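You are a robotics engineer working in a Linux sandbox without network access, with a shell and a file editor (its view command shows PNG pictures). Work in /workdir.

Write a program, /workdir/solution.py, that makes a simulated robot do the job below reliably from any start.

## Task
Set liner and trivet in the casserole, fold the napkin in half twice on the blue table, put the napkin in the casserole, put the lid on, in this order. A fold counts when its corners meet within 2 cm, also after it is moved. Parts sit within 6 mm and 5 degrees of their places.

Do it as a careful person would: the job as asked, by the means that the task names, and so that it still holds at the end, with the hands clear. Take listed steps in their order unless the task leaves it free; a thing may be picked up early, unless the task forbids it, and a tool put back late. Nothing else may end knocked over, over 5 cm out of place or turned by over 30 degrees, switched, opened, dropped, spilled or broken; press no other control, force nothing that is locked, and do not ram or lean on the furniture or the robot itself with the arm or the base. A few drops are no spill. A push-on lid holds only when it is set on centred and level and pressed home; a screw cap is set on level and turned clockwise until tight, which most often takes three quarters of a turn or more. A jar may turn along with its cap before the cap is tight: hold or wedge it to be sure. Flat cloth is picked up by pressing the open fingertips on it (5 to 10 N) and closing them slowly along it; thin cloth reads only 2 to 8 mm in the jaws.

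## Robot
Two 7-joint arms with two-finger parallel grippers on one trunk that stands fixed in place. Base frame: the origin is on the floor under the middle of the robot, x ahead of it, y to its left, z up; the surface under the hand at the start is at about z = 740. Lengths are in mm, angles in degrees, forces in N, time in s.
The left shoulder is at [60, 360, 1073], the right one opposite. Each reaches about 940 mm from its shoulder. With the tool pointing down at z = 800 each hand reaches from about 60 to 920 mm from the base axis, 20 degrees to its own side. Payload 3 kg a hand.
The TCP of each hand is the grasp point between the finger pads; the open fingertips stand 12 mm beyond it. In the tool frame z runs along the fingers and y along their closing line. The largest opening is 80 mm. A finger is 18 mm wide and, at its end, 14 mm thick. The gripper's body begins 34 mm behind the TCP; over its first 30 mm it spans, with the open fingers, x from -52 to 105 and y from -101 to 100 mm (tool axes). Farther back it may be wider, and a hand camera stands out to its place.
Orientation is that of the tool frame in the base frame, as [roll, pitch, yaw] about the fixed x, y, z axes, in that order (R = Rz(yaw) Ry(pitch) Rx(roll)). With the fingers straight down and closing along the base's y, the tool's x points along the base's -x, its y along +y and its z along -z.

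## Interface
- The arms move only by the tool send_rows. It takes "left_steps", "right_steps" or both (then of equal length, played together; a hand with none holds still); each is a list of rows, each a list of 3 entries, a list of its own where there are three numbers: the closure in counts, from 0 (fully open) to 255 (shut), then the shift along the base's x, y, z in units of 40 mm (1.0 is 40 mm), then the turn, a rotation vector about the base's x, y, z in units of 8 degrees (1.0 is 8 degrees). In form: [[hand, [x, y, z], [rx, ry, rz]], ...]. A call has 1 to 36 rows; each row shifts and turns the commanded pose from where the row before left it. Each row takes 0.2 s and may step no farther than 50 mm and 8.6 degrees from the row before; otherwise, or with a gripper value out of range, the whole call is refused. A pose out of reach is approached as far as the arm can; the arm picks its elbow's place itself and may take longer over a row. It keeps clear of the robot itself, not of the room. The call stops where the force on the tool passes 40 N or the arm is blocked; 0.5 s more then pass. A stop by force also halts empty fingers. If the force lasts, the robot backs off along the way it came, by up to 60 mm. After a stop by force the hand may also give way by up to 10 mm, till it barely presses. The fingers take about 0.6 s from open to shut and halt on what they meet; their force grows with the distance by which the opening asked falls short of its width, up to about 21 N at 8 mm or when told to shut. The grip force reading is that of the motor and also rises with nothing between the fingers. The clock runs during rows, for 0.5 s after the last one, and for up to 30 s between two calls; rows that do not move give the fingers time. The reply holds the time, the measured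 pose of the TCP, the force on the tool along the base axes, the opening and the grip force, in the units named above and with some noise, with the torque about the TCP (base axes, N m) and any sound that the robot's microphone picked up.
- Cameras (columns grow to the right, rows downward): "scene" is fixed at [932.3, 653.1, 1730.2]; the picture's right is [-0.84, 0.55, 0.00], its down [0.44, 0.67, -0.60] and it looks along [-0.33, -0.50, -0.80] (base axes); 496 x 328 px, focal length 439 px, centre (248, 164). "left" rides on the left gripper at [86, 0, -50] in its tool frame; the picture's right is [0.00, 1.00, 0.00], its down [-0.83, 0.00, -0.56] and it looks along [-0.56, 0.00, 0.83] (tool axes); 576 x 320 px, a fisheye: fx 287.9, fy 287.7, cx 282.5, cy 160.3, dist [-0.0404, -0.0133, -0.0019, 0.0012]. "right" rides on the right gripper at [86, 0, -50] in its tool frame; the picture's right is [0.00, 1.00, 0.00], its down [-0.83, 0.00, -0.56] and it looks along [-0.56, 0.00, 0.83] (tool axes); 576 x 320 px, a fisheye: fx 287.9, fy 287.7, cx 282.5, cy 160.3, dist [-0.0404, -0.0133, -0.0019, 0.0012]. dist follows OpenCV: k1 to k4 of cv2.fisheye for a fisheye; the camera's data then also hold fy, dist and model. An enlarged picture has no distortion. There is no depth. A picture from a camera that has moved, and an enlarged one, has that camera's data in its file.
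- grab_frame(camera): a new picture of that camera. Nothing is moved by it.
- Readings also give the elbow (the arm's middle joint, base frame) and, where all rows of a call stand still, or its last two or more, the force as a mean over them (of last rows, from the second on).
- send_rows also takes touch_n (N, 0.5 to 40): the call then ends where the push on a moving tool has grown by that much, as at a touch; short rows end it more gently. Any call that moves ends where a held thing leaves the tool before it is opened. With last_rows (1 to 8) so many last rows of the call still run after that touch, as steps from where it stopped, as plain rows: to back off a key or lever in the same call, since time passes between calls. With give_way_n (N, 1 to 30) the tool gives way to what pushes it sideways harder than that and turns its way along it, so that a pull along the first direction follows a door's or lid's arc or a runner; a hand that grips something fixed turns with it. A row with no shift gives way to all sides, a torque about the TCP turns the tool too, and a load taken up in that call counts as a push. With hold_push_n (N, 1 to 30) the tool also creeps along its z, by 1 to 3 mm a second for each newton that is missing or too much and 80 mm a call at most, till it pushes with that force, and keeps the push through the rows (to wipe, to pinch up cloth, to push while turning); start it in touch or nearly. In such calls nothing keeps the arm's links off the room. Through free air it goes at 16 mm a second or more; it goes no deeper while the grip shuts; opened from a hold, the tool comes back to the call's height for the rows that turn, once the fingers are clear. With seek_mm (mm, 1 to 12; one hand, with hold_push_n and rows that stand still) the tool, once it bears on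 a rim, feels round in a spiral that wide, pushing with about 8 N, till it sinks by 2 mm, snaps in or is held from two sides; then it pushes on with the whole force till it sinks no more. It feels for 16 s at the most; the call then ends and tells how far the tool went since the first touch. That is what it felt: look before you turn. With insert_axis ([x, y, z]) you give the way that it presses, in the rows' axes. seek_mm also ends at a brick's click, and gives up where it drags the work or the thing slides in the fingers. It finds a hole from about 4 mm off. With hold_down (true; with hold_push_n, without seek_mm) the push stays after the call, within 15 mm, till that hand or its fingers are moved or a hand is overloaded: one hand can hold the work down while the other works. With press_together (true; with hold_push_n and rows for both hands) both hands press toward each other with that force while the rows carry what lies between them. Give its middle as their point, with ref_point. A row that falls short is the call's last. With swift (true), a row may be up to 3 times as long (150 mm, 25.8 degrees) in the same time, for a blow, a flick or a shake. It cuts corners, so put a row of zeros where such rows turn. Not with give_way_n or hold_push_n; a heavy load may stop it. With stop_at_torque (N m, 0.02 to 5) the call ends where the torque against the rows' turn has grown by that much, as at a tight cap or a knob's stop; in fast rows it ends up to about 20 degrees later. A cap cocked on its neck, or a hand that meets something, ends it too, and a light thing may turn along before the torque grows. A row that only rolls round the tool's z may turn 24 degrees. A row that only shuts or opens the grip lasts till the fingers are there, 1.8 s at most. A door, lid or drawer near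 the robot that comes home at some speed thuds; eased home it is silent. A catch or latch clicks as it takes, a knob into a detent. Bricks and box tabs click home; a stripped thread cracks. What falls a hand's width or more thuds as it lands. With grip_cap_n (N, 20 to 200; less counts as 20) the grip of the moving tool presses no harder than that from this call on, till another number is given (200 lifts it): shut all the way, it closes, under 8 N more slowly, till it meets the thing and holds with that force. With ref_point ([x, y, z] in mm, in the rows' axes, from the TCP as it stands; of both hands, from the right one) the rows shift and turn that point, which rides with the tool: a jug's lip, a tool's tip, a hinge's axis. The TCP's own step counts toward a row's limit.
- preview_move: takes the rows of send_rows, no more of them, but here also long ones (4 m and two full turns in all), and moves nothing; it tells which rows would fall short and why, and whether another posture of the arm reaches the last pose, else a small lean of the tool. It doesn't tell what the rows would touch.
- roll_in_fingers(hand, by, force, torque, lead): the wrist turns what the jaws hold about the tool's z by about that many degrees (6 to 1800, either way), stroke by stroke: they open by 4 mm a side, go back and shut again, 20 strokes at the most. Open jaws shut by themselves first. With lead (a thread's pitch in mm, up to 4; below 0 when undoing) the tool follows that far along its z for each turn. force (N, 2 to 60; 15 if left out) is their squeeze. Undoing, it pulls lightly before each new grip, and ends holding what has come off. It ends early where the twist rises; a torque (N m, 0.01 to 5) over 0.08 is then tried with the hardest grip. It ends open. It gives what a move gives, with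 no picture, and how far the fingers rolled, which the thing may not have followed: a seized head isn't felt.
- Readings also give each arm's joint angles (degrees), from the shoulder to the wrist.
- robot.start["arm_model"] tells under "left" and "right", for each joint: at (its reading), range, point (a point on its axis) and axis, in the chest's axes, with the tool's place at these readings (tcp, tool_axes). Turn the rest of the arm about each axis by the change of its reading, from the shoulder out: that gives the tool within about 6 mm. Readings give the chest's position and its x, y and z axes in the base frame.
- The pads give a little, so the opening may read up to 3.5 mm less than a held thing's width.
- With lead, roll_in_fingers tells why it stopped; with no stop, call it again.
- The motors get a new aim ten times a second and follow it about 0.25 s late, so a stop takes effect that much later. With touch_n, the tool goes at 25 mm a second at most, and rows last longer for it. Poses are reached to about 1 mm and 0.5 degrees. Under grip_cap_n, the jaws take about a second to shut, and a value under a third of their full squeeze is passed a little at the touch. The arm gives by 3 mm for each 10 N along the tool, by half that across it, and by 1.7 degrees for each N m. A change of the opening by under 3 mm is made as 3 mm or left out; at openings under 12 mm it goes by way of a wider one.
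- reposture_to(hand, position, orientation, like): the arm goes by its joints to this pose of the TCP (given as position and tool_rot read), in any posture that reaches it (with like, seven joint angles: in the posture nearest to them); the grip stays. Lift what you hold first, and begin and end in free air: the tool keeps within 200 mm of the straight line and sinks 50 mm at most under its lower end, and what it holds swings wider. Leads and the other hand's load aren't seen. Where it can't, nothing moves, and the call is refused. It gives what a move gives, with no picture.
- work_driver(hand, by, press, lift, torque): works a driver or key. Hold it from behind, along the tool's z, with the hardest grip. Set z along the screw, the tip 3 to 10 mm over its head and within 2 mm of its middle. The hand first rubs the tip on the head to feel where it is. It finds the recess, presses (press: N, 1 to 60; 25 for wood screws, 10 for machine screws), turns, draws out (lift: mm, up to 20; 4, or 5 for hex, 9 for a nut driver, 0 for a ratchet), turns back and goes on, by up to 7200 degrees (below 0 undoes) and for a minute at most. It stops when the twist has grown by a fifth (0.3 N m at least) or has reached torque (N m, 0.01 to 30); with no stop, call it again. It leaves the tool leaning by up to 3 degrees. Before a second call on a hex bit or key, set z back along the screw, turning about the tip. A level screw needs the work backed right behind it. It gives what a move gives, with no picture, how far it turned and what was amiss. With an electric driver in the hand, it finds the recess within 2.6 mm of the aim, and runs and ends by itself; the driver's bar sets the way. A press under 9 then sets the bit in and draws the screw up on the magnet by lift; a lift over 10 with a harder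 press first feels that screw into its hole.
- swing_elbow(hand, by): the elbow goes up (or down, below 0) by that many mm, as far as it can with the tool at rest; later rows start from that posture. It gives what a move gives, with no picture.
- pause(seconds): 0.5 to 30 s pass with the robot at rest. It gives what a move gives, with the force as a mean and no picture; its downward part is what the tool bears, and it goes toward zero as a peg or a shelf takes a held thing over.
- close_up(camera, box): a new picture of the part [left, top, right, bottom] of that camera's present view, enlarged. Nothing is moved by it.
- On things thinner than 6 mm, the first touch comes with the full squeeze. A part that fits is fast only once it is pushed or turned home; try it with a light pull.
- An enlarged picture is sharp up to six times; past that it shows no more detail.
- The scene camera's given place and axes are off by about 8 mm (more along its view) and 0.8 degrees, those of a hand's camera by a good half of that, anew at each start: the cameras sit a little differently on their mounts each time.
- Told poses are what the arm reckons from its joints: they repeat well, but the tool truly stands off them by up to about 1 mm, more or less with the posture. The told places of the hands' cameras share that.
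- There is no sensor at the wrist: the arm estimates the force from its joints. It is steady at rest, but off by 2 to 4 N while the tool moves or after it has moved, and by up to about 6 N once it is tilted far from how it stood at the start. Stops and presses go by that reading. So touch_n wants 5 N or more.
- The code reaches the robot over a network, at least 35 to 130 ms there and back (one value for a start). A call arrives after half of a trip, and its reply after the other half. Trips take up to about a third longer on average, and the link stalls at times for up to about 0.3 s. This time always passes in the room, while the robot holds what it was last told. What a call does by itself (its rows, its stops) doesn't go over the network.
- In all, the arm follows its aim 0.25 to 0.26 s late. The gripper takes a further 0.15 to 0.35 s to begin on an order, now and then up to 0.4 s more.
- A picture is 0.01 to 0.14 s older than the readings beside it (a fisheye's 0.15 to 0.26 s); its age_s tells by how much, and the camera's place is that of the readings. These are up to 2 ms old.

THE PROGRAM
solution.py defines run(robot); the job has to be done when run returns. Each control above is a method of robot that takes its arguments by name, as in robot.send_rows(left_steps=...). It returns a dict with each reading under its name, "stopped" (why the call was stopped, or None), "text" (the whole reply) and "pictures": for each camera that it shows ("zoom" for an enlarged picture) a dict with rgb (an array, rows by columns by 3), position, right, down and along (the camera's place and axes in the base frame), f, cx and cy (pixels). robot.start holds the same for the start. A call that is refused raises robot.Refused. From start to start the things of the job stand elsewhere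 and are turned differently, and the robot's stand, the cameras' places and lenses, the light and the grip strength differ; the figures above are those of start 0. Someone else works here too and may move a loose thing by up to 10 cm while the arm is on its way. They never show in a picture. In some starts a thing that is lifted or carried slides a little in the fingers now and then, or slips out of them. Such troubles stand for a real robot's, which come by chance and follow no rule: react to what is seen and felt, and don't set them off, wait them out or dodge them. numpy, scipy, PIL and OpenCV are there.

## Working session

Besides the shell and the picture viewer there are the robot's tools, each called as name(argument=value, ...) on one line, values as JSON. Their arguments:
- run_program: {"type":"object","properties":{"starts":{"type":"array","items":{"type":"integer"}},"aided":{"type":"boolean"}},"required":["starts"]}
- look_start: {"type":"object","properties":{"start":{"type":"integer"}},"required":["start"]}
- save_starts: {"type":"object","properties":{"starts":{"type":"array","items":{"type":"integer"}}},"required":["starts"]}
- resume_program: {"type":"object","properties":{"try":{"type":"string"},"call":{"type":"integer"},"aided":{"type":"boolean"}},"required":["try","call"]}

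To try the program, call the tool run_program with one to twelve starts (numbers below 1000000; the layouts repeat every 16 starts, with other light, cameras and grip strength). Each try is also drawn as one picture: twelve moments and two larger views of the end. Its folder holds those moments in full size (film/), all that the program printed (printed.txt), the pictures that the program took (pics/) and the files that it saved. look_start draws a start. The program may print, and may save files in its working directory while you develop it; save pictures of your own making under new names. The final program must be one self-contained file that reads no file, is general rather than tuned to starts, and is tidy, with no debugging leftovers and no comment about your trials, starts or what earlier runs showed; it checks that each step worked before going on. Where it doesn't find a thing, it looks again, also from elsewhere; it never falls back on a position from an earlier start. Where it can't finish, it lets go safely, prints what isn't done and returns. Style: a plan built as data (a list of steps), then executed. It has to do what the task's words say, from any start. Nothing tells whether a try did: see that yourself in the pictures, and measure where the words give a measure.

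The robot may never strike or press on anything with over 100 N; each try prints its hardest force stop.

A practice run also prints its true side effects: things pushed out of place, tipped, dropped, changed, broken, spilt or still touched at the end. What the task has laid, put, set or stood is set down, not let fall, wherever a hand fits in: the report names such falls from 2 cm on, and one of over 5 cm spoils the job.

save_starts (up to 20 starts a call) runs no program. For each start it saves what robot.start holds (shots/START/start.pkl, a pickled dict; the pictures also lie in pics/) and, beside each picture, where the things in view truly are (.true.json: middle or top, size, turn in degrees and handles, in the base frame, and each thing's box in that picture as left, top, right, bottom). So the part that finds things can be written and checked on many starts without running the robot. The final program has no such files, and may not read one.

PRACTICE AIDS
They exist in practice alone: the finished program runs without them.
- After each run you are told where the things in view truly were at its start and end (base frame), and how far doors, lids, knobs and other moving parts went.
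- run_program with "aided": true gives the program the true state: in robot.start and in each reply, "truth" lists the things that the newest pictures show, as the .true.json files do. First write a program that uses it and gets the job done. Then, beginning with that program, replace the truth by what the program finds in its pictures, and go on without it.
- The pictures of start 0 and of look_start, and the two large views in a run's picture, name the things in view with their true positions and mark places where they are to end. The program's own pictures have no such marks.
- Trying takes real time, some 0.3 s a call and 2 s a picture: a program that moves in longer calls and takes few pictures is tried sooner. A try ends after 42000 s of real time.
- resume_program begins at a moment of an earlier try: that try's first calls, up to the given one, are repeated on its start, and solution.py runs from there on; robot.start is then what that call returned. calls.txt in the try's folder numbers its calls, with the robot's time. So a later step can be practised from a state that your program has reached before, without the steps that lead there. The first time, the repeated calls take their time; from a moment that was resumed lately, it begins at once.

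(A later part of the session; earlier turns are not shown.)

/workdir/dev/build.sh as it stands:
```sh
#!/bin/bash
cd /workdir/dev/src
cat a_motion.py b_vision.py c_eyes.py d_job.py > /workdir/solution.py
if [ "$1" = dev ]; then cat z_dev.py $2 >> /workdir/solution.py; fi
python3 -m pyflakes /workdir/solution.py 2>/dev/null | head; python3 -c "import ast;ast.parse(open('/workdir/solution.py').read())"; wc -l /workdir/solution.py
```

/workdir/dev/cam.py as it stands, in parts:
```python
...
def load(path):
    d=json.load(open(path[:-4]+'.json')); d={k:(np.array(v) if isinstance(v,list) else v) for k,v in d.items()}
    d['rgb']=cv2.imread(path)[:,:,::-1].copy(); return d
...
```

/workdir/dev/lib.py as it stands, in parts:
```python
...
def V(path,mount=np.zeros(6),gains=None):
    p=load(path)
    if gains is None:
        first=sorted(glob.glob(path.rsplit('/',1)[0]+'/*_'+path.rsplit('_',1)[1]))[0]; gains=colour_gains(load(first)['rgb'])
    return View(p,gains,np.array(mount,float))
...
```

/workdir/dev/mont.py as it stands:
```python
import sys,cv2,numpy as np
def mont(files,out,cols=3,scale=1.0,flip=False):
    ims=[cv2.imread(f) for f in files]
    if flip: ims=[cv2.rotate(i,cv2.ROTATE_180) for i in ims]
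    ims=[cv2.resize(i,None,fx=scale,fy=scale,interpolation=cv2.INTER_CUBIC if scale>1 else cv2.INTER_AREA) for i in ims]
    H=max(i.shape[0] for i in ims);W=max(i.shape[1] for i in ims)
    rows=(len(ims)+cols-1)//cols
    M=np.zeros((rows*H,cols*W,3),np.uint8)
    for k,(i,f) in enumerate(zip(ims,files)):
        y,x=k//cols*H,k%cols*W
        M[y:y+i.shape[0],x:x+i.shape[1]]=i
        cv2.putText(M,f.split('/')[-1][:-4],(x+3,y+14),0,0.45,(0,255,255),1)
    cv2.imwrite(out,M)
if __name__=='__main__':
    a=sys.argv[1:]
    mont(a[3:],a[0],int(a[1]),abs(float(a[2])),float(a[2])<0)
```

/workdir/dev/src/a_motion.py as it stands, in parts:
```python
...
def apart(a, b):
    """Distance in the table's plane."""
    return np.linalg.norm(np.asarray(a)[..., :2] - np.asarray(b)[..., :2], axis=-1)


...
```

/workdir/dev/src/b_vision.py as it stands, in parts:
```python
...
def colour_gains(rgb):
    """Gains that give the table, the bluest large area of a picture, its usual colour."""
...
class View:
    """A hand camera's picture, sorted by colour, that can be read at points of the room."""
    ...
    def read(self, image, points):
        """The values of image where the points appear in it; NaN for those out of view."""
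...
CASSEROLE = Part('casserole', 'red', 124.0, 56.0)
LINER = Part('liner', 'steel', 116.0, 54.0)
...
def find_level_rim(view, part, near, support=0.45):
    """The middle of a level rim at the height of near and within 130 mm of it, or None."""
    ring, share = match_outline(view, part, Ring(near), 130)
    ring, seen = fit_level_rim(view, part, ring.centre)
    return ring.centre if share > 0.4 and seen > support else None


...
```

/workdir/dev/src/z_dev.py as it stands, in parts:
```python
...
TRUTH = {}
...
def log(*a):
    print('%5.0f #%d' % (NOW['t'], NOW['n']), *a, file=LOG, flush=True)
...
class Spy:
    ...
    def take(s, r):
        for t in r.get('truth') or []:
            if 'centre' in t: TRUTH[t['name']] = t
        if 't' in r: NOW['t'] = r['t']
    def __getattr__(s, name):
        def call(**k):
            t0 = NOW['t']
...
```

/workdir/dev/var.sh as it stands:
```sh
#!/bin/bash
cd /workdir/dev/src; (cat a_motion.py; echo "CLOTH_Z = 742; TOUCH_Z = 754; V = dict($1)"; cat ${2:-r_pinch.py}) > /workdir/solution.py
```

run_program(starts=[140,141,142,143,144,145,146,147,148,149,150,151], aided=true)

```text
start 140: the program ran to its end; ended at 488 s after 268 calls; force stops 0; side effects: none; picture: runs/060_start140/film.png
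truly, at the start (base frame, mm): casserole middle [582.0, -53.0, 768.0], turned -93.0 degrees; steel liner middle [595.0, -346.0, 767.0], turned -103.0 degrees; steel trivet middle [665.0, 528.0, 750.0], turned 135.0 degrees; napkin middle [494.0, 243.0, 741.0], its own corners [[365.0, 370.0, 741.0], [371.0, 111.0, 742.0], [623.0, 115.0, 743.0], [623.0, 373.0, 742.0]], 100% lying open; blue table top [700.0, 100.0, 740.0], turned -90.0 degrees; casserole top [582.0, -53.0, 756.0], turned -93.0 degrees; casserole lid middle [894.0, 166.0, 763.0], turned 124.0 degrees
truly, at the end (base frame, mm): casserole middle [583.0, -53.0, 768.0], turned -93.0 degrees; steel liner middle [582.0, -54.0, 775.0], turned -102.0 degrees; blue table top [700.0, 100.0, 740.0], turned -90.0 degrees; casserole lid middle [582.0, -53.0, 817.0], turned 125.0 degrees
Done.

start 141: the program ran to its end; ended at 504 s after 275 calls; force stops 0; side effects: none; picture: runs/060_start141/film.png
truly, at the start (base frame, mm): casserole middle [542.0, -111.0, 768.0], turned -93.0 degrees; steel liner middle [550.0, -446.0, 767.0], turned -87.0 degrees; steel trivet middle [540.0, 488.0, 750.0], turned -117.0 degrees; napkin middle [483.0, 177.0, 741.0], its own corners [[342.0, 292.0, 741.0], [372.0, 35.0, 741.0], [622.0, 61.0, 743.0], [599.0, 318.0, 742.0]], 100% lying open; blue table top [700.0, 50.0, 740.0], turned -90.0 degrees; casserole top [542.0, -111.0, 756.0], turned -93.0 degrees; casserole lid middle [855.0, 178.0, 763.0], turned 23.0 degrees
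truly, at the end (base frame, mm): casserole middle [541.0, -111.0, 768.0], turned -93.0 degrees; blue table top [700.0, 50.0, 740.0], turned -90.0 degrees; casserole lid middle [540.0, -112.0, 817.0], turned 23.0 degrees
put the lid on: the lid has been moved
Done.

start 142: the program ran to its end; ended at 518 s after 281 calls; force stops 0; side effects: none; picture: runs/060_start142/film.png
truly, at the start (base frame, mm): casserole middle [563.0, -42.0, 768.0], turned -86.0 degrees; steel liner middle [593.0, -367.0, 767.0], turned 60.0 degrees; steel trivet middle [511.0, 587.0, 750.0], turned 79.0 degrees; napkin middle [545.0, 233.0, 741.0], its own corners [[408.0, 352.0, 741.0], [431.0, 94.0, 742.0], [682.0, 113.0, 743.0], [666.0, 371.0, 742.0]], 100% lying open; blue table top [750.0, 100.0, 740.0], turned -90.0 degrees; casserole top [563.0, -42.0, 756.0], turned -86.0 degrees; casserole lid middle [882.0, 107.0, 763.0], turned -92.0 degrees
truly, at the end (base frame, mm): casserole middle [563.0, -42.0, 768.0], turned -86.0 degrees; blue table top [750.0, 100.0, 740.0], turned -90.0 degrees; casserole lid middle [562.0, -42.0, 817.0], turned -93.0 degrees
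Done.

start 143: the program ran to its end; ended at 546 s after 292 calls; force stops 0; side effects: none; picture: runs/060_start143/film.png
truly, at the start (base frame, mm): casserole middle [499.0, -134.0, 768.0], turned 11.0 degrees; steel liner middle [487.0, -423.0, 767.0], turned 179.0 degrees; steel trivet middle [630.0, 499.0, 750.0], turned 116.0 degrees; napkin middle [520.0, 188.0, 741.0], its own corners [[384.0, 308.0, 741.0], [405.0, 50.0, 743.0], [656.0, 67.0, 743.0], [642.0, 325.0, 742.0]], 100% lying open; blue table top [700.0, 50.0, 740.0], turned -90.0 degrees; casserole top [499.0, -134.0, 756.0], turned 11.0 degrees; casserole lid middle [850.0, 70.0, 763.0], turned 177.0 degrees
truly, at the end (base frame, mm): casserole middle [499.0, -134.0, 768.0], turned 11.0 degrees; steel liner middle [498.0, -134.0, 775.0], turned 180.0 degrees; blue table top [700.0, 50.0, 740.0], turned -90.0 degrees; casserole lid middle [499.0, -134.0, 817.0], turned 176.0 degrees
set the liner in the casserole: the liner has been moved
Done.

start 144: the program ran to its end; ended at 500 s after 271 calls; force stops 0; side effects: none; picture: runs/060_start144/film.png
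truly, at the start (base frame, mm): casserole middle [498.0, -149.0, 768.0], turned -96.0 degrees; steel liner middle [669.0, -461.0, 767.0], turned -122.0 degrees; steel trivet middle [554.0, 423.0, 750.0], turned 29.0 degrees; napkin middle [500.0, 133.0, 741.0], its own corners [[367.0, 257.0, 741.0], [380.0, -2.0, 742.0], [632.0, 8.0, 743.0], [626.0, 267.0, 742.0]], 100% lying open; blue table top [700.0, 0.0, 740.0], turned -90.0 degrees; casserole top [498.0, -149.0, 756.0], turned -96.0 degrees; casserole lid middle [856.0, 51.0, 763.0], turned -134.0 degrees
truly, at the end (base frame, mm): casserole middle [497.0, -149.0, 768.0], turned -96.0 degrees; blue table top [700.0, 0.0, 740.0], turned -90.0 degrees; casserole lid middle [496.0, -148.0, 817.0], turned -134.0 degrees
Done.

start 145: the program ran to its end; ended at 527 s after 291 calls; force stops 0; side effects: none; picture: runs/060_start145/film.png
truly, at the start (base frame, mm): casserole middle [540.0, -216.0, 768.0], turned -106.0 degrees; steel liner middle [477.0, -517.0, 767.0], turned -87.0 degrees; steel trivet middle [647.0, 396.0, 750.0], turned 77.0 degrees; napkin middle [520.0, 88.0, 741.0], its own corners [[384.0, 208.0, 741.0], [405.0, -50.0, 743.0], [656.0, -33.0, 743.0], [642.0, 225.0, 742.0]], 100% lying open; blue table top [700.0, -50.0, 740.0], turned -90.0 degrees; casserole top [540.0, -216.0, 756.0], turned -106.0 degrees; casserole lid middle [857.0, 0.0, 763.0], turned 103.0 degrees
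truly, at the end (base frame, mm): casserole middle [539.0, -216.0, 768.0], turned -106.0 degrees; steel liner middle [538.0, -217.0, 775.0], turned -86.0 degrees; steel trivet middle [538.0, -215.0, 762.0], turned 79.0 degrees; blue table top [700.0, -50.0, 740.0], turned -90.0 degrees; casserole lid middle [538.0, -217.0, 817.0], turned 102.0 degrees
put the lid on: the lid has been moved
put the lid on: stopped in row 5 (right hand): the held thing left the tool; the commanded pose is now the measured one
Done.

start 146: the program ran to its end; ended at 511 s after 272 calls; force stops 0; side effects: none; picture: runs/060_start146/film.png
truly, at the start (base frame, mm): casserole middle [496.0, -159.0, 768.0], turned -91.0 degrees; steel liner middle [523.0, -466.0, 767.0], turned -34.0 degrees; steel trivet middle [578.0, 430.0, 750.0], turned -170.0 degrees; napkin middle [520.0, 138.0, 741.0], its own corners [[384.0, 258.0, 741.0], [405.0, 0.0, 743.0], [656.0, 17.0, 743.0], [642.0, 275.0, 742.0]], 100% lying open; blue table top [700.0, 0.0, 740.0], turned -90.0 degrees; casserole top [496.0, -159.0, 756.0], turned -91.0 degrees; casserole lid middle [844.0, 65.0, 763.0], turned 87.0 degrees
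truly, at the end (base frame, mm): casserole middle [495.0, -159.0, 768.0], turned -91.0 degrees; steel liner middle [494.0, -158.0, 775.0], turned -38.0 degrees; steel trivet middle [494.0, -157.0, 762.0], turned -172.0 degrees; blue table top [700.0, 0.0, 740.0], turned -90.0 degrees; casserole lid middle [494.0, -157.0, 817.0], turned 87.0 degrees
Done.

start 147: the program ran to its end; ended at 521 s after 281 calls; force stops 0; side effects: none; picture: runs/060_start147/film.png
truly, at the start (base frame, mm): casserole middle [482.0, -195.0, 768.0], turned -89.0 degrees; steel liner middle [469.0, -515.0, 767.0], turned 132.0 degrees; steel trivet middle [603.0, 375.0, 750.0], turned 15.0 degrees; napkin middle [520.0, 88.0, 741.0], its own corners [[384.0, 208.0, 741.0], [405.0, -50.0, 743.0], [656.0, -33.0, 743.0], [642.0, 225.0, 742.0]], 100% lying open; blue table top [700.0, -50.0, 740.0], turned -90.0 degrees; casserole top [482.0, -195.0, 756.0], turned -89.0 degrees; casserole lid middle [850.0, -39.0, 763.0], turned 21.0 degrees
truly, at the end (base frame, mm): casserole middle [482.0, -195.0, 768.0], turned -89.0 degrees; steel liner middle [480.0, -195.0, 775.0], turned 128.0 degrees; steel trivet middle [480.0, -194.0, 762.0], turned 12.0 degrees; blue table top [700.0, -50.0, 740.0], turned -90.0 degrees; casserole lid middle [479.0, -196.0, 817.0], turned 21.0 degrees
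set the trivet in the liner: stopped in row 4 (left hand): the held thing left the tool; the commanded pose is now the measured one
Done.

start 148: the program ran to its end; ended at 683 s after 358 calls; force stops 0; side effects: none; picture: runs/060_start148/film.png
truly, at the start (base frame, mm): casserole middle [492.0, -195.0, 768.0], turned -94.0 degrees; steel liner middle [550.0, -504.0, 767.0], turned 64.0 degrees; steel trivet middle [501.0, 405.0, 750.0], turned -61.0 degrees; napkin middle [520.0, 88.0, 741.0], its own corners [[384.0, 208.0, 741.0], [405.0, -50.0, 743.0], [656.0, -33.0, 743.0], [642.0, 225.0, 742.0]], 100% lying open; blue table top [700.0, -50.0, 740.0], turned -90.0 degrees; casserole top [492.0, -195.0, 756.0], turned -94.0 degrees; casserole lid middle [867.0, 42.0, 763.0], turned 65.0 degrees
truly, at the end (base frame, mm): casserole middle [492.0, -194.0, 768.0], turned -94.0 degrees; blue table top [700.0, -50.0, 740.0], turned -90.0 degrees; casserole lid middle [491.0, -193.0, 817.0], turned 65.0 degrees
set the liner in the casserole: the liner has been moved
put the napkin in the casserole: the fingers did not get the whole crease
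put the napkin in the casserole: the fingers did not get the whole crease
put the lid on: stopped in row 7 (left hand): the held thing left the tool; the commanded pose is now the measured one
Done.

start 149: the program ran to its end; ended at 508 s after 269 calls; force stops 0; side effects: none; picture: runs/060_start149/film.png
truly, at the start (base frame, mm): casserole middle [504.0, -244.0, 768.0], turned 90.0 degrees; steel liner middle [544.0, -521.0, 767.0], turned -10.0 degrees; steel trivet middle [439.0, 422.0, 750.0], turned -20.0 degrees; napkin middle [520.0, 88.0, 741.0], its own corners [[384.0, 208.0, 741.0], [405.0, -50.0, 743.0], [656.0, -33.0, 743.0], [642.0, 225.0, 742.0]], 100% lying open; blue table top [700.0, -50.0, 740.0], turned -90.0 degrees; casserole top [504.0, -244.0, 756.0], turned 90.0 degrees; casserole lid middle [821.0, 22.0, 763.0], turned -107.0 degrees
truly, at the end (base frame, mm): casserole middle [503.0, -243.0, 768.0], turned 90.0 degrees; steel liner middle [502.0, -242.0, 775.0], turned -7.0 degrees; steel trivet middle [502.0, -241.0, 762.0], turned -23.0 degrees; napkin middle [501.0, -245.0, 759.0], its own corners [[542.0, -322.0, 760.0], [540.0, -320.0, 758.0], [528.0, -326.0, 757.0], [539.0, -324.0, 761.0]], 27% lying open; blue table top [700.0, -50.0, 740.0], turned -90.0 degrees; casserole lid middle [502.0, -242.0, 817.0], turned -107.0 degrees
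Done.

start 150: the program ran to its end; ended at 525 s after 275 calls; force stops 0; side effects: none; picture: runs/060_start150/film.png
truly, at the start (base frame, mm): casserole middle [582.0, -172.0, 768.0], turned -90.0 degrees; steel liner middle [608.0, -474.0, 767.0], turned -161.0 degrees; steel trivet middle [627.0, 426.0, 750.0], turned 124.0 degrees; napkin middle [520.0, 138.0, 741.0], its own corners [[384.0, 258.0, 741.0], [405.0, 0.0, 743.0], [656.0, 17.0, 743.0], [642.0, 275.0, 742.0]], 100% lying open; blue table top [700.0, 0.0, 740.0], turned -90.0 degrees; casserole top [582.0, -172.0, 756.0], turned -90.0 degrees; casserole lid middle [879.0, 20.0, 763.0], turned -102.0 degrees
truly, at the end (base frame, mm): casserole middle [582.0, -172.0, 768.0], turned -90.0 degrees; steel liner middle [581.0, -171.0, 775.0], turned -157.0 degrees; steel trivet middle [581.0, -170.0, 762.0], turned 126.0 degrees; napkin middle [576.0, -175.0, 758.0], its own corners [[621.0, -250.0, 759.0], [619.0, -248.0, 758.0], [616.0, -252.0, 757.0], [620.0, -251.0, 761.0]], 27% lying open; blue table top [700.0, 0.0, 740.0], turned -90.0 degrees; casserole lid middle [582.0, -170.0, 817.0], turned -101.0 degrees
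Done.

start 151: the program ran to its end; ended at 521 s after 279 calls; force stops 0; side effects: none; picture: runs/060_start151/film.png
truly, at the start (base frame, mm): casserole middle [624.0, -66.0, 768.0], turned -89.0 degrees; steel liner middle [652.0, -336.0, 767.0], turned -5.0 degrees; steel trivet middle [688.0, 542.0, 750.0], turned 50.0 degrees; napkin middle [620.0, 238.0, 741.0], its own corners [[484.0, 358.0, 741.0], [505.0, 100.0, 743.0], [756.0, 117.0, 743.0], [742.0, 375.0, 742.0]], 100% lying open; blue table top [800.0, 100.0, 740.0], turned -90.0 degrees; casserole top [624.0, -66.0, 756.0], turned -89.0 degrees; casserole lid middle [902.0, 143.0, 763.0], turned 89.0 degrees
truly, at the end (base frame, mm): casserole middle [624.0, -66.0, 768.0], turned -89.0 degrees; blue table top [800.0, 100.0, 740.0], turned -90.0 degrees; casserole lid middle [624.0, -66.0, 817.0], turned 88.0 degrees
Done.
```

```bash
cd /workdir/dev && python3 fs.py 060 | cut -c1-420; cd ../runs; for f in 060_start*/log.txt; do sed -n '/== fold the napkin in half$/,/== fold the napkin in half again/p' $f | grep -E 'extent' | sed 's/  */ /g' | cut -d' ' -f5- | tr '\n' ' '; echo; done
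```

```text
140: e-61,-58 l0,-2 [118,122,108,112] w[4,3.2] d[19,21,20,21] r[4,2.9] 127x128 S11[[3,6],[-3,10],[-3,2]] | sc[2.2,4] r[2.2,4] 126x125 S7[[2,2],[-3,6],[-1,1]]
141: e-59,-57 l0,0 [115,116,110,112] w[3.8,2.3] d[20,21,21,22] r[3.8,2.3] 127x128 S10[[4,3],[0,9],[-1,2]] | sc[2.3,2.9] r[2.3,2.9] 125x126 S8[[0,3],[-2,6],[-1,0]]
142: e-59,-55 l0,-1 [122,127,106,110] w[3.4,3.1] d[18,23,20,23] r[3.2,2.9] 126x128 S11[[5,6],[-3,10],[-3,3]] | sc[2.3,4] r[2.3,3.8] 125x126 S6[[3,1],[-2,4],[-1,2]]
143: e-59,-56 l0,-2 [124,124,107,108] w[2.2,2.5] d[19,26,21,26] r[2.2,2.5] 126x127 S13[[6,3],[-4,11],[-5,2]] | sc[2.2,3.4] r[2.2,3.1] 124x126 S11[[5,2],[-4,9],[-3,4]]
144: e-59,-58 l1,0 [122,122,107,111] w[4.2,4.2] d[19,21,20,21] r[4.2,4.2] 126x128 S12[[5,4],[0,8],[-6,3]] | sc[2.5,4.4] r[2.3,4.4] 126x126 S7[[2,2],[-2,6],[-2,2]]
145: e-59,-56 l-1,0 [120,122,108,110] w[3.7,3.1] d[18,22,20,23] r[3.7,2.9] 128x128 S11[[3,6],[-2,10],[-4,1]] | sc[2.4,3.9] r[2.4,3.9] 125x125 S6[[3,2],[-1,5],[-1,1]]
146: e-60,-58 l1,0 [118,120,109,112] w[2.3,2.5] d[19,21,21,21] r[2.3,2.5] 128x127 S11[[4,7],[-1,11],[-1,1]] | sc[2.5,4] r[2.5,4] 126x124 S8[[1,3],[-3,7],[-1,1]]
147: e-59,-59 l0,0 [122,119,111,112] w[2.5,4.3] d[16,23,16,22] r[2.5,4.3] 128x129 S10[[6,3],[-1,8],[-4,1]] | sc[2.2,3.2] r[2.2,3.2] 126x125 S7[[0,2],[-3,5],[-3,0]]
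148: e-58,-58 l1,0 [118,122,109,111] w[3.5,3.1] d[20,21,20,23] r[3.5,3.1] 126x128 S9[[5,2],[0,8],[-3,2]] r[2.1,2.4] !! 128x130 S9[[5,2],[0,8],[-2,1]] r[2.1,2.4] !! 129x129 S9[[6,2],[1,8],[-1,0]] | sc[2.4,4.5] r[2.4,4.5] 125x125 S5[[2,1],[0,3],[-2,3]]
149: e-59,-58 l1,-1 [128,126,110,110] w[4.8,2.6] d[18,21,18,21] r[4.8,2.4] 127x128 S14[[4,3],[-5,12],[-5,3]] | sc[2.8,3.6] r[2.6,3.4] 124x126 S15[[1,2],[-9,11],[-3,2]]
150: e-59,-58 l1,0 [122,124,112,112] w[3.6,3.3] d[20,19,20,20] r[3.6,3.3] 127x128 S11[[4,8],[-3,11],[-1,2]] | sc[2.4,3.9] r[2.4,3.9] 127x126 S6[[2,2],[-2,4],[-1,0]]
151: e-60,-55 l0,-2 [118,120,106,110] w[4.1,2.4] d[18,24,21,24] r[4.1,2.4] 128x127 S11[[1,4],[-4,9],[-3,2]] | sc[2.4,3.6] r[2.4,3.6] 126x126 S8[[2,3],[-1,6],[-1,0]]
[124 125 44] w [38.2 38.2] True [106 108 107 108] w [1.8 1.8] drawn [17 17 22 18] 
[126 126 42] w [38.3 37.7] True [108 108 108 110] w [1.7 1.7] drawn [17 17 22 17] 
[124 126 41] w [37.6 37.6] True [107 108 106 107] w [1.6 1.6] drawn [18 20 23 19] 
[124 128 42] w [38.1 37.8] True [108 106 110 110] w [1.7 1.7] drawn [19 18 19 17] 
[123 126 43] w [38.4 38. ] True [108 106 108 108] w [1.8 1.8] drawn [18 20 21 16] 
[124 126 41] w [37.6 37.7] True [108 108 108 108] w [1.7 1.7] drawn [18 18 20 17] 
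[124 125 42] w [38. 38.2] True [108 108 108 109] w [1.9 1.9] drawn [15 16 22 17] 
[124 127 42] w [37.8 38.2] True [108 106 108 109] w [1.8 1.8] drawn [20 18 20 17] 
[124 127 42] w [37.4 37.8] True [109 108 108 110] w [1.8 1.8] drawn [17 17 22 18] 
[122 127 42] w [37.6 38. ] True [109 110 106 108] w [1.8 1.8] drawn [18 18 20 17] 
[126 126 42] w [38.4 38.1] True [108 108 109 110] w [1.8 1.8] drawn [18 17 21 17] 
[122 126 42] w [38.8 37.7] True [108 106 108 108] w [1.9 1.9] drawn [18 20 20 15] 
```

```bash
cd /workdir/runs; grep -H "held thing left" 0[3-6]*_start*/log.txt | sed 's/  */ /g; s/stopped in //; s/: the held thing left the tool//; s/.log.txt://' | awk '{print $1,$2,$3,$5,$6,$7,$9,$10,$11,$12,$13,$14}'; ls -d 0[3-6]*_start* | sed 's/.*start//' | sort -un | wc -l; grep -v posture 037_start126/log.txt | sed 's/  */ /g' | cut -c1-200 | sed -n 8,24p
```

```text
031_start0 115 #85 row 6 (right the commanded pose is now the
031_start9 481 #269 row 4 (right the commanded pose is now the
033_start15 129 #93 row 7 (left the commanded pose is now the
033_start15 160 #112 stopped (left hand); commanded pose is now the measured
033_start15 470 #259 row 3 (left the commanded pose is now the
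034_start0 177 #125 row 9 (left the commanded pose is now the
034_start0 346 #213 row 4 (left the commanded pose is now the
034_start11 98 #70 row 8 (right the commanded pose is now the
034_start15 306 #187 row 5 (right the commanded pose is now the
034_start6 115 #85 row 7 (right the commanded pose is now the
034_start6 147 #106 row 6 (right the commanded pose is now the
037_start126 96 #68 row 12 (right [320, 480, 1080] [464, -152, 868]
037_start127 132 #95 row 9 (left [630, 601, 885] [528, -88, 1048]
039_start100 137 #102 row 6 (left [501, 508, 787] [520, -146, 1048]
039_start101 118 #85 row 5 (right [320, 480, 1080] [436, -521, 868]
039_start114 690 #342 row 5 (left [773, 20, 880] [340, -400, 1080]
040_start6 74 #61 row 6 (right [320, 480, 1080] [499, -473, 881]
041_start132 94 #69 row 5 (right [320, 480, 1080] [441, -505, 868]
041_start132 622 #317 row 5 (left [869, 40, 854] [340, -400, 1080]
041_start137 521 #278 row 7 (right [320, 480, 1080] [870, -114, 885]
060_start145 462 #254 row 5 (right [320, 480, 1080] [849, -90, 855]
060_start147 148 #103 row 4 (left [602, 478, 827] [508, -148, 1048]
060_start148 597 #311 row 7 (left [867, 42, 880] [340, -400, 1080]
72
 49 #36 cloth [547. 233.] line 94.1 257x254 box [-130. 129. -129. 130.] own [[129,130],[-130,125],[-129,-126],[129,-129]] S 364 top 7.0
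 70 #52 mount [-2.9 -0. -1.2] [-3. -0.6 -2.4] scatter 0.34
 70 #52 == set the liner in the casserole
 74 #55 rim casserole [0. 0.4] su 1.02
 77 #58 rim liner [-0.9 -0.1] su 0.97
 84 #63 rim liner close [0.8 0.7] su 0.48
 90 #65 picked liner right 3.2 [ 484.2 -366.7 783.3] yaw 90
 96 #68 STOP stopped in row 12 (right hand): the held thing left the tool [320, 480, 1080] [464, -152, 868] [-24, -50, 0, 160, 0, 70, -24] [21, 6, 6, 146, -2, 27, -62]
 100 #70 !! trouble
 106 #74 rim casserole [0.2 0.1] su 0.83
 110 #77 rim liner None su 0.00
 158 #110 survey liner [-72. 824.]
 161 #113 rim liner None su 0.11
 209 #146 survey liner [-72. 824.]
 213 #149 rim liner None su 0.14
 263 #182 survey liner [-72. 824.]
 267 #185 rim liner None su 0.12
```

```bash
cd /workdir/dev && cp -r src src_060 && ./build.sh
```

```text
1169 /workdir/solution.py
```

run_program(starts=[152,153,154,155])

```text
start 152: the program ran to its end; ended at 497 s after 266 calls; force stops 0; side effects: none; picture: runs/061_start152/film.png
truly, at the start (base frame, mm): casserole middle [494.0, -245.0, 768.0], turned -91.0 degrees; steel liner middle [493.0, -565.0, 767.0], turned -121.0 degrees; steel trivet middle [643.0, 386.0, 750.0], turned 94.0 degrees; napkin middle [482.0, 34.0, 741.0], its own corners [[349.0, 157.0, 741.0], [363.0, -101.0, 742.0], [615.0, -90.0, 743.0], [607.0, 168.0, 742.0]], 100% lying open; blue table top [700.0, -100.0, 740.0], turned -90.0 degrees; casserole top [494.0, -245.0, 756.0], turned -91.0 degrees; casserole lid middle [822.0, 41.0, 763.0], turned 1.0 degrees
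truly, at the end (base frame, mm): casserole middle [494.0, -245.0, 768.0], turned -91.0 degrees; steel liner middle [493.0, -244.0, 775.0], turned -125.0 degrees; napkin middle [495.0, -248.0, 759.0], its own corners [[534.0, -327.0, 760.0], [531.0, -324.0, 758.0], [524.0, -328.0, 757.0], [534.0, -328.0, 761.0]], 27% lying open; blue table top [700.0, -100.0, 740.0], turned -90.0 degrees; casserole lid middle [494.0, -243.0, 817.0], turned 1.0 degrees
Done.

start 153: the program ran to its end; ended at 553 s after 291 calls; force stops 0; side effects: none; picture: runs/061_start153/film.png
truly, at the start (base frame, mm): casserole middle [550.0, -176.0, 768.0], turned 177.0 degrees; steel liner middle [523.0, -487.0, 767.0], turned -179.0 degrees; steel trivet middle [671.0, 474.0, 750.0], turned 165.0 degrees; napkin middle [570.0, 138.0, 741.0], its own corners [[434.0, 258.0, 741.0], [455.0, 0.0, 743.0], [706.0, 17.0, 743.0], [692.0, 275.0, 742.0]], 100% lying open; blue table top [750.0, 0.0, 740.0], turned -90.0 degrees; casserole top [550.0, -176.0, 756.0], turned 177.0 degrees; casserole lid middle [912.0, -101.0, 763.0], turned 67.0 degrees
truly, at the end (base frame, mm): casserole middle [538.0, -180.0, 768.0], turned 178.0 degrees; steel liner middle [536.0, -180.0, 775.0], turned -177.0 degrees; steel trivet middle [539.0, -179.0, 762.0], turned 158.0 degrees; blue table top [750.0, 0.0, 740.0], turned -90.0 degrees; casserole lid middle [537.0, -180.0, 817.0], turned 67.0 degrees
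Done.

start 154: the program ran to its end; ended at 466 s after 257 calls; force stops 0; side effects: none; picture: runs/061_start154/film.png
truly, at the start (base frame, mm): casserole middle [542.0, -234.0, 768.0], turned -91.0 degrees; steel liner middle [536.0, -524.0, 767.0], turned 17.0 degrees; steel trivet middle [589.0, 376.0, 750.0], turned 124.0 degrees; napkin middle [559.0, 81.0, 741.0], its own corners [[430.0, 209.0, 741.0], [436.0, -50.0, 742.0], [688.0, -47.0, 743.0], [688.0, 211.0, 742.0]], 100% lying open; blue table top [750.0, -50.0, 740.0], turned -90.0 degrees; casserole top [542.0, -234.0, 756.0], turned -91.0 degrees; casserole lid middle [897.0, -172.0, 763.0], turned 137.0 degrees
truly, at the end (base frame, mm): casserole middle [540.0, -234.0, 768.0], turned -91.0 degrees; steel liner middle [538.0, -233.0, 775.0], turned 19.0 degrees; steel trivet middle [539.0, -232.0, 762.0], turned 127.0 degrees; blue table top [750.0, -50.0, 740.0], turned -90.0 degrees; casserole lid middle [538.0, -234.0, 817.0], turned 136.0 degrees
Done.

start 155: the program ran to its end; ended at 495 s after 275 calls; force stops 0; side effects: none; picture: runs/061_start155/film.png
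truly, at the start (base frame, mm): casserole middle [508.0, -188.0, 768.0], turned -93.0 degrees; steel liner middle [588.0, -511.0, 767.0], turned -61.0 degrees; steel trivet middle [541.0, 359.0, 750.0], turned 6.0 degrees; napkin middle [487.0, 113.0, 741.0], its own corners [[347.0, 228.0, 741.0], [376.0, -29.0, 742.0], [627.0, -3.0, 743.0], [604.0, 254.0, 742.0]], 100% lying open; blue table top [700.0, -50.0, 740.0], turned -90.0 degrees; casserole top [508.0, -188.0, 756.0], turned -93.0 degrees; casserole lid middle [828.0, -72.0, 763.0], turned -113.0 degrees
truly, at the end (base frame, mm): casserole middle [508.0, -188.0, 768.0], turned -93.0 degrees; steel liner middle [506.0, -189.0, 775.0], turned -62.0 degrees; steel trivet middle [507.0, -187.0, 762.0], turned 7.0 degrees; blue table top [700.0, -50.0, 740.0], turned -90.0 degrees; casserole lid middle [506.0, -189.0, 817.0], turned -113.0 degrees
Done.
```

```bash
cd /workdir/dev && python3 - <<'EOF'
p='src/z_dev.py'
s=open(p).read()
s=s.replace("""            if 'centre' in t: TRUTH[t['name']] = t
""","""            if 'centre' in t:
                if t['name'] == 'casserole' and t['name'] in TRUTH and apart(t['centre'], TRUTH['casserole']['centre']) > 1.5: log('   CASSEROLE MOVED', np.subtract(t['centre'], TRUTH['casserole']['centre']))
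                TRUTH[t['name']] = t
""")
open(p,'w').write(s)
EOF
./build.sh dev
```

```text
1278 /workdir/solution.py
```

run_program(starts=[153], aided=true)

```text
start 153: the program ran to its end; ended at 536 s after 284 calls; force stops 0; side effects: none; picture: runs/062_start153/film.png
truly, at the start (base frame, mm): casserole middle [550.0, -176.0, 768.0], turned 177.0 degrees; steel liner middle [523.0, -487.0, 767.0], turned -179.0 degrees; steel trivet middle [671.0, 474.0, 750.0], turned 165.0 degrees; napkin middle [570.0, 138.0, 741.0], its own corners [[434.0, 258.0, 741.0], [455.0, 0.0, 743.0], [706.0, 17.0, 743.0], [692.0, 275.0, 742.0]], 100% lying open; blue table top [750.0, 0.0, 740.0], turned -90.0 degrees; casserole top [550.0, -176.0, 756.0], turned 177.0 degrees; casserole lid middle [912.0, -101.0, 763.0], turned 67.0 degrees
truly, at the end (base frame, mm): casserole middle [549.0, -176.0, 768.0], turned 177.0 degrees; steel liner middle [547.0, -177.0, 775.0], turned -179.0 degrees; steel trivet middle [547.0, -175.0, 762.0], turned 164.0 degrees; blue table top [750.0, 0.0, 740.0], turned -90.0 degrees; casserole lid middle [546.0, -176.0, 817.0], turned 67.0 degrees
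Done.
```

```bash
cd /workdir/runs; grep -v posture 062_start153/log.txt | sed 's/  */ /g' | cut -c1-170 | grep -n -B6 -A3 'CASSEROLE MOVED'
```

```text
(no output)
```

```bash
cd /workdir/runs/061_start153; ls; ls pics | grep png | tr '\n' ' '; ls film; grep -v -E "pause|grab_frame" calls.txt | awk '{printf "%s:%s:%s ", $1,$2,substr($4,1,3); for(i=5;i<=NF;i++) printf "%s ", $i}' | cut -c1-3500; cat /workdir/dev/cam.py | head -40
```

```text
calls.txt
film
film.png
pics
printed.txt
solution.py
000_left.png 000_right.png 000_scene.png 003_left.png 007_right.png 010_left.png 015_right.png 020_left.png 025_right.png 029_left.png 032_right.png 036_left.png 040_right.png 044_left.png 047_left.png 051_left.png 054_left.png 058_left.png 061_left.png 065_left.png 070_right.png 073_right.png 077_right.png 080_right.png 084_right.png 088_right.png 091_right.png 097_right.png 108_left.png 111_left.png 126_right.png 129_right.png 133_left.png 138_left.png 149_right.png 152_right.png 157_right.png 160_right.png 174_right.png 178_left.png 187_left.png 196_right.png 202_left.png 203_right.png 216_left.png 219_left.png 228_right.png 235_left.png 236_right.png 248_left.png 253_right.png 257_left.png 272_right.png 284_right.png 287_right.png 290_right.png 303_right.png 308_right.png 317_left.png 320_left.png 333_right.png 00_0s.png
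01_29s.png
02_55s.png
03_83s.png
04_108s.png
05_139s.png
06_176s.png
07_232s.png
08_294s.png
09_366s.png
10_456s.png
11_553s.png
1:1.8:rep 4:6.2:rep 7:9.7:rep 10:15.2:rep 11:16.7:rep 14:22.3:rep 15:24.9:rep 18:29.4:rep 19:32.0:rep 22:37.5:rep 25:41.4:rep 28:45.2:rep 31:49.2:rep 34:53.6:rep 37:57.9:rep 40:60.2:rep 43:63.7:rep 46:67.8:rep 49:71.2:rep 52:75.2:rep 55:80.1:rep 56:82.6:rep 59:85.3:rep 62:88.9:rep 65:92.8:rep 68:95.9:rep 71:100.0:rep 74:103.9:rep 77:108.2:sen 78:110.0:rep 79:111.3:sen 82:116.2:sen 83:118.2:sen 84:120.0:sen 85:122.6:sen 86:127.1:sen 87:129.8:rep 90:133.9:rep 93:136.2:sen 94:138.8:sen 95:141.9:sen 96:142.7:sen 97:144.7:sen 98:146.1:sen 99:148.3:sen 100:152.5:rep 101:154.9:sen 102:157.3:rep 105:159.5:rep 108:164.1:rep 111:167.7:sen 112:169.5:rep 113:170.7:sen 116:176.0:sen 117:178.0:sen 118:179.8:sen 119:182.2:sen 120:185.1:rep 121:192.5:sen 122:196.0:rep 125:200.1:rep 128:202.5:sen 129:205.3:rep 132:209.3:rep 135:211.6:sen 136:215.0:sen 137:218.5:sen 138:219.3:sen 139:221.1:sen 140:222.5:sen 141:223.7:sen 142:226.3:sen 143:229.5:rep 144:232.1:rep 147:236.3:rep 148:239.1:rep 151:242.4:rep 152:245.4:sen 153:248.4:sen 154:250.0:sen 155:251.8:sen 156:253.7:rep 159:257.3:sen 160:261.1:rep 161:263.1:sen 162:267.2:rep 163:269.2:sen 164:272.4:sen 167:275.9:sen 168:279.1:sen 169:280.9:sen 173:288.9:sen 174:293.7:sen 175:295.7:sen 176:297.5:sen 177:299.1:sen 178:301.3:sen 179:304.5:rep 180:306.7:sen 181:311.1:rep 184:313.3:rep 187:317.1:sen 188:321.4:rep 189:323.4:sen 190:327.1:rep 191:329.4:sen 192:332.6:sen 195:336.1:sen 196:344.1:sen 197:345.9:sen 198:346.9:sen 202:354.7:sen 203:362.1:sen 204:364.1:sen 205:366.1:sen 206:368.1:sen 207:370.3:sen 208:373.4:rep 209:375.8:sen 210:379.9:rep 213:383.9:rep 214:386.7:rep 217:391.0:rep 218:393.9:rep 221:397.2:sen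 222:401.5:rep 223:403.5:sen 224:406.8:rep 225:409.0:sen 226:412.2:sen 227:414.6:sen 228:417.2:sen 229:418.5:sen 230:423.5:sen 231:429.5:sen 234:438.4:sen 235:443.5:sen 236:445.8:sen 237:448.2:sen 238:449.8:sen 239:452.0:sen 240:456.3:rep 241:458.8:sen 242:461.8:rep 245:464.5:rep 248:467.8:rep 251:471.7:sen 252:475.9:rep 253:477.4:sen 254:481.1:sen 255:484.9:sen 256:486.5:sen 257:487.5:sen 258:488.9:sen 259:491.3:sen 260:495.4:rep 263:498.7:sen 264:502.9:rep 265:504.3:sen 268:509.2:sen 269:511.2:sen 270:513.1:sen 271:515.1:sen 272:520.2:sen 273:522.2:rep 276:526.6:rep 279:528.8:sen 280:530.2:sen 281:533.2:sen 282:534.0:sen 283:536.0:sen 284:537.5:sen 285:539.2:sen 286:542.9:rep 287:544.9:sen 288:548.9:rep 291:552.9:rep 
import json,cv2,numpy as np
def load(path):
    d=json.load(open(path[:-4]+'.json')); d={k:(np.array(v) if isinstance(v,list) else v) for k,v in d.items()}
    d['rgb']=cv2.imread(path)[:,:,::-1].copy(); return d
def axes(c): return np.array([c['right'],c['down'],c['along']])
def project(c,P):
    q=(np.asarray(P,float)-c['position'])@axes(c).T
    if c.get('model')=='fisheye':
        r=np.hypot(q[...,0],q[...,1]); th=np.arctan2(r,q[...,2]); k=c['dist']
        td=th*(1+k[0]*th**2+k[1]*th**4+k[2]*th**6+k[3]*th**8); s=td/np.maximum(r,1e-9)
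    else: s=1/q[...,2]
    return np.stack([c['cx']+c['f']*q[...,0]*s,c['cy']+c.get('fy',c['f'])*q[...,1]*s],-1)
def topview(c,ctr,z,half,res):
    g=np.arange(-half,half,res)
    X,Y=np.meshgrid(ctr[0]-g,ctr[1]-g,indexing='ij')
    uv=project(c,np.stack([X,Y,np.full_like(X,z)],-1)).astype(np.float32)-0.5
    return cv2.remap(c['rgb'],uv[...,0],uv[...,1],cv2.INTER_CUBIC)
def polar(c,ctr,z,r0,r1,res=0.1):
    a=np.radians(np.arange(0,360,0.5)); r=np.arange(r0,r1,res)
    P=np.stack([ctr[0]+r[:,None]*np.cos(a),ctr[1]+r[:,None]*np.sin(a),np.full((len(r),len(a)),z)],-1)
    uv=project(c,P).astype(np.float32)-0.5
    return cv2.remap(c['rgb'],uv[...,0],uv[...,1],cv2.INTER_CUBIC)
```

View /workdir/runs/061_start153/film.png

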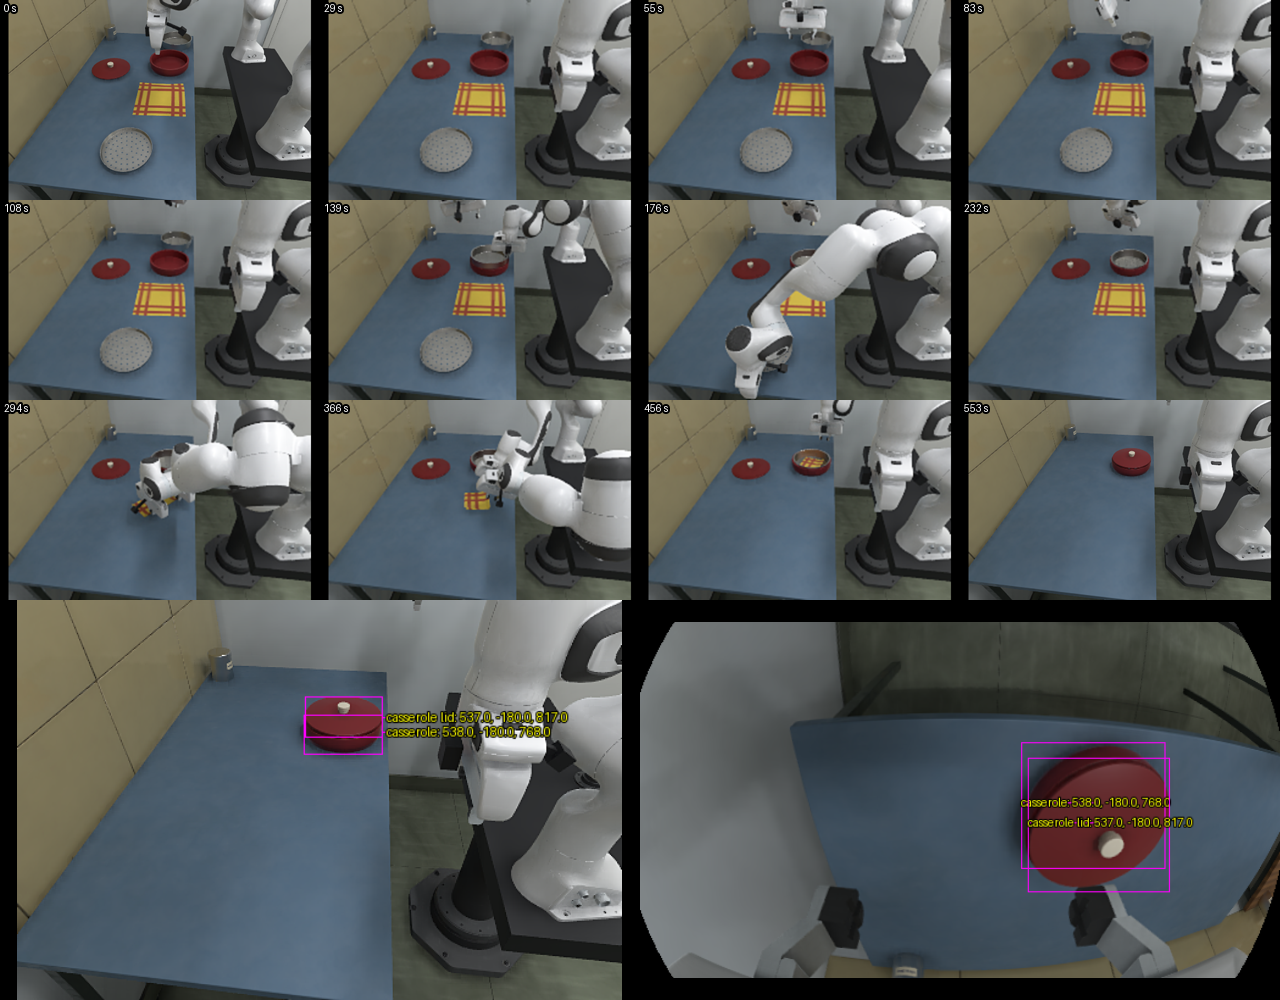

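```bash
cd /workdir/dev && cat lib.py | head -20; cat > t7.py <<'EOF'
import sys,glob
exec(''.join(open(f'/workdir/dev/src/{n}.py').read() for n in ('a_motion','b_vision','c_eyes','d_job')))
from cam import load
d='/workdir/runs/061_start153/pics/'
g=colour_gains(load(d+'007_right.png')['rgb'])
for n,part,z in (('088',CASSEROLE,796),('126',LINER,802),('129',LINER,802),('157',LINER,802),('160',LINER,802),('174',LINER,802),('253',LINER,802),('284',LINER,802),('287',LINER,802)):
    v=View(load(d+n+'_right.png'),g,np.zeros(6))
    print(n,find_level_rim(v,part,np.array([550,-176,z],float),0.2))
EOF
python3 t7.py
```

```text
import json,cv2,numpy as np,glob,time
src=''.join(open('/workdir/dev/src/'+f).read() for f in ('a_motion.py','b_vision.py'))
exec(src)
from cam import load,project
np.set_printoptions(precision=1,suppress=True,linewidth=200)
def V(path,mount=np.zeros(6),gains=None):
    p=load(path)
    if gains is None:
        first=sorted(glob.glob(path.rsplit('/',1)[0]+'/*_'+path.rsplit('_',1)[1]))[0]; gains=colour_gains(load(first)['rgb'])
    return View(p,gains,np.array(mount,float))
def draw(v,pts,col,im=None,S=2):
    if im is None: im=cv2.resize(v.picture['rgb'][:,:,::-1],None,fx=S,fy=S,interpolation=cv2.INTER_CUBIC)
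    c=dict(v.picture,position=v.eye,right=v.axes[0],down=v.axes[1],along=v.axes[2])
    for u in project(c,pts): cv2.circle(im,(int(u[0]*S),int(u[1]*S)),1,col,-1)
    return im
088 None
126 [ 542.27395861 -170.78087696  802.        ]
129 [ 542.28901395 -171.18580799  802.        ]
157 [ 544.35963957 -170.39912827  802.        ]
160 [ 542.04512338 -170.26825445  802.        ]
174 [ 547.09986361 -168.46437329  802.        ]
253 [ 546.36511616 -168.63558345  802.        ]
284 [ 529.13328011 -177.23299598  802.        ]
287 [ 532.12571852 -172.74567583  802.        ]
```

```bash
cd /workdir/dev && grep mount ../runs/062_start153/log.txt; grep -h "rim liner close" ../runs/0[46]*_start*/log.txt | awk '$1>330' | sed 's/  */ /g' | cut -d' ' -f7- | tr '\n' ';'; python3 mont.py m.png 2 1 ../runs/061_start153/pics/272_right.png ../runs/061_start153/pics/284_right.png
```

```text
   71 #51 mount [ 1.7 -0.3 -0.8] [-1.1 -0.1 -1.1] scatter 0.28
   94 #70 mount [ -4.7  -0.7 -11.3] [-2.1  2.7  1.6] scatter 0.34
[-0. -0.3] su 0.92;[-1. 0.7] su 0.92;[-0.7 0.8] su 0.76;[-0.2 -0.5] su 0.89;[ 0. -0.3] su 0.82;[-1.3 0.1] su 0.92;[-0.8 0.4] su 0.92;[-0.8 0.6] su 0.91;[-0.9 0.3] su 0.83;[-0.7 0.1] su 0.85;[-0.1 1. ] su 0.93;[-0.6 0. ] su 0.91;[-1.6 0.2] su 0.83;[-0.3 1.2] su 0.83;[-0.3 0.5] su 0.92;[-0.6 0.4] su 0.91;[-0.3 -0.3] su 0.93;[-0.8 1.1] su 0.84;[-1.1 1.9] su 0.88;[-0.7 -0.1] su 0.87;[-0.3 1.2] su 0.91;[-1.2 0.5] su 0.82;[-0. 0.3] su 0.91;
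```

View /workdir/dev/m.png

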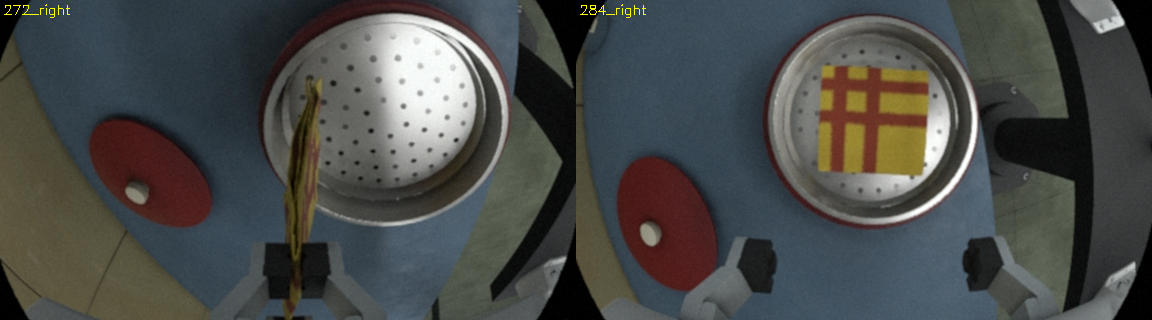

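```bash
cd /workdir/dev && cat > t7.py <<'EOF'
exec(open('lib.py').read())
d='/workdir/runs/061_start153/pics/'
for n in ('126','129','157','160','174','253','272','284','287'):
    v=V(d+n+'_right.png',[-4.7,-.7,-11.3,-.21,.27,.16])
    print(n,find_level_rim(v,LINER,np.array([548,-176,802],float),0.2), json.load(open(d+n+'_right.json'))['position'])
EOF
python3 t7.py; sed -n '/== put the napkin/,/== put the lid/p' ../runs/062_start153/log.txt | cut -c1-150; tail -75 ../runs/062_start153/calls.txt | head -30 | awk '{printf "%s:%s:%s ", $1,$2,substr($4,1,3)}'
cat > src/r_show.py <<'EOF'

def run(robot):
    print(robot.start['text'][:900])
    r = robot.grab_frame(camera='right')
    print([(t['name'], t.get('centre')) for t in r['truth']])
EOF
./var.sh '' r_show.py
```

```text
126 [ 550.2 -175.6  802. ] [551.0, -174.2, 1131.9]
129 [ 550.2 -175.5  802. ] [551.0, -174.2, 1131.9]
157 [ 550.3 -175.8  802. ] [450.5, -456.9, 1093.0]
160 [ 550.3 -176.4  802. ] [679.8, -426.4, 1133.2]
174 [ 550.2 -175.5  802. ] [550.9, -173.4, 1102.5]
253 [ 550.1 -175.4  802. ] [550.2, -175.0, 1132.6]
272 [ 549.7 -175.4  802. ] [576.7, -326.6, 993.5]
284 [ 535.7 -179.7  802. ] [550.2, -175.1, 1095.4]
287 [ 535.8 -179.6  802. ] [550.4, -175.3, 1132.4]
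  366 #205 == put the napkin in the casserole
  369 #206    posture left [ 320.  480. 1080.] [-24. -50.  -0. 160.  -0.  71. -24.] [-114.  282. 1338.] dt 3.0
  372 #207    posture right [ 578. -129. 1048.] [ 48.  20. -22.  95.  -7.  89. -33.] [ 204. -247. 1344.] dt 3.0
  373 #209  rim liner  [0.3 0.1] su 0.98
  376 #210    posture right [ 340. -400. 1080.] [ -8. -52.  -0. 160.  -0.  71.  -8.] [-135. -334. 1334.] dt 3.2
  379 #211    posture left [595. 105. 958.] [ 42.  25. -12. 100. -16.  74. -42.] [ 226.  234. 1324.] dt 3.1
  380 #213  cloth [586. 158.] line 98.4 129x129 box [-64.  65. -63.  64.] own [[-61,-66],[-57,-62],[-63,-56],[-64,-63]] S 10 top 20.0
  388 #215    posture left [525. 281. 900.] [-81.  75.  90. 138. -76.  72. -27.] [ 189.  649. 1154.] dt 5.5
  393 #217    posture right [563.  24. 900.] [ -9.  36.  48. 110. -28.  44. -45.] [ 298. -334. 1295.] dt 3.3
  405 #222  scoop [2.6 4. ]
  416 #226  rim liner close [-0.   0.3] su 0.91
  429 #228  release [2.6 4. ]
  441 #233    posture left [ 320.  480. 1080.] [-25. -50.  -0. 160.   0.  70. -25.] [-114.  281. 1338.] dt 4.4
  447 #235    posture right [ 564. -123. 1011.] [ 34.  16.  -3. 105. -18.  79. -39.] [ 200. -270. 1354.] dt 3.1
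  448 #237  cloth [ 547. -175.] line 76.4 126x125 box [-65.  65. -64.  64.] own [[-64,-64],[-60,-62],[-63,-60],[-65,-64]] S 6 top 31.0
  448 #237 == put the lid on
210:376.0:rep 211:379.1:rep 212:380.2:pau 213:380.3:gra 214:382.2:sen 215:387.7:rep 216:389.7:sen 217:393.0:rep 218:395.2:sen 219:398.4:sen 220:400.8:sen 221:403.5:sen 222:404.7:sen 223:409.7:sen 224:415.4:sen 225:416.4:pau 226:416.6:gra 227:424.3:sen 228:429.3:sen 229:431.3:sen 230:433.1:sen 231:434.7:sen 232:436.9:sen 233:441.3:rep 234:443.5:sen 235:446.6:rep 236:447.7:pau 237:447.9:gra 238:449.3:rep 239:450.6:pau 
```

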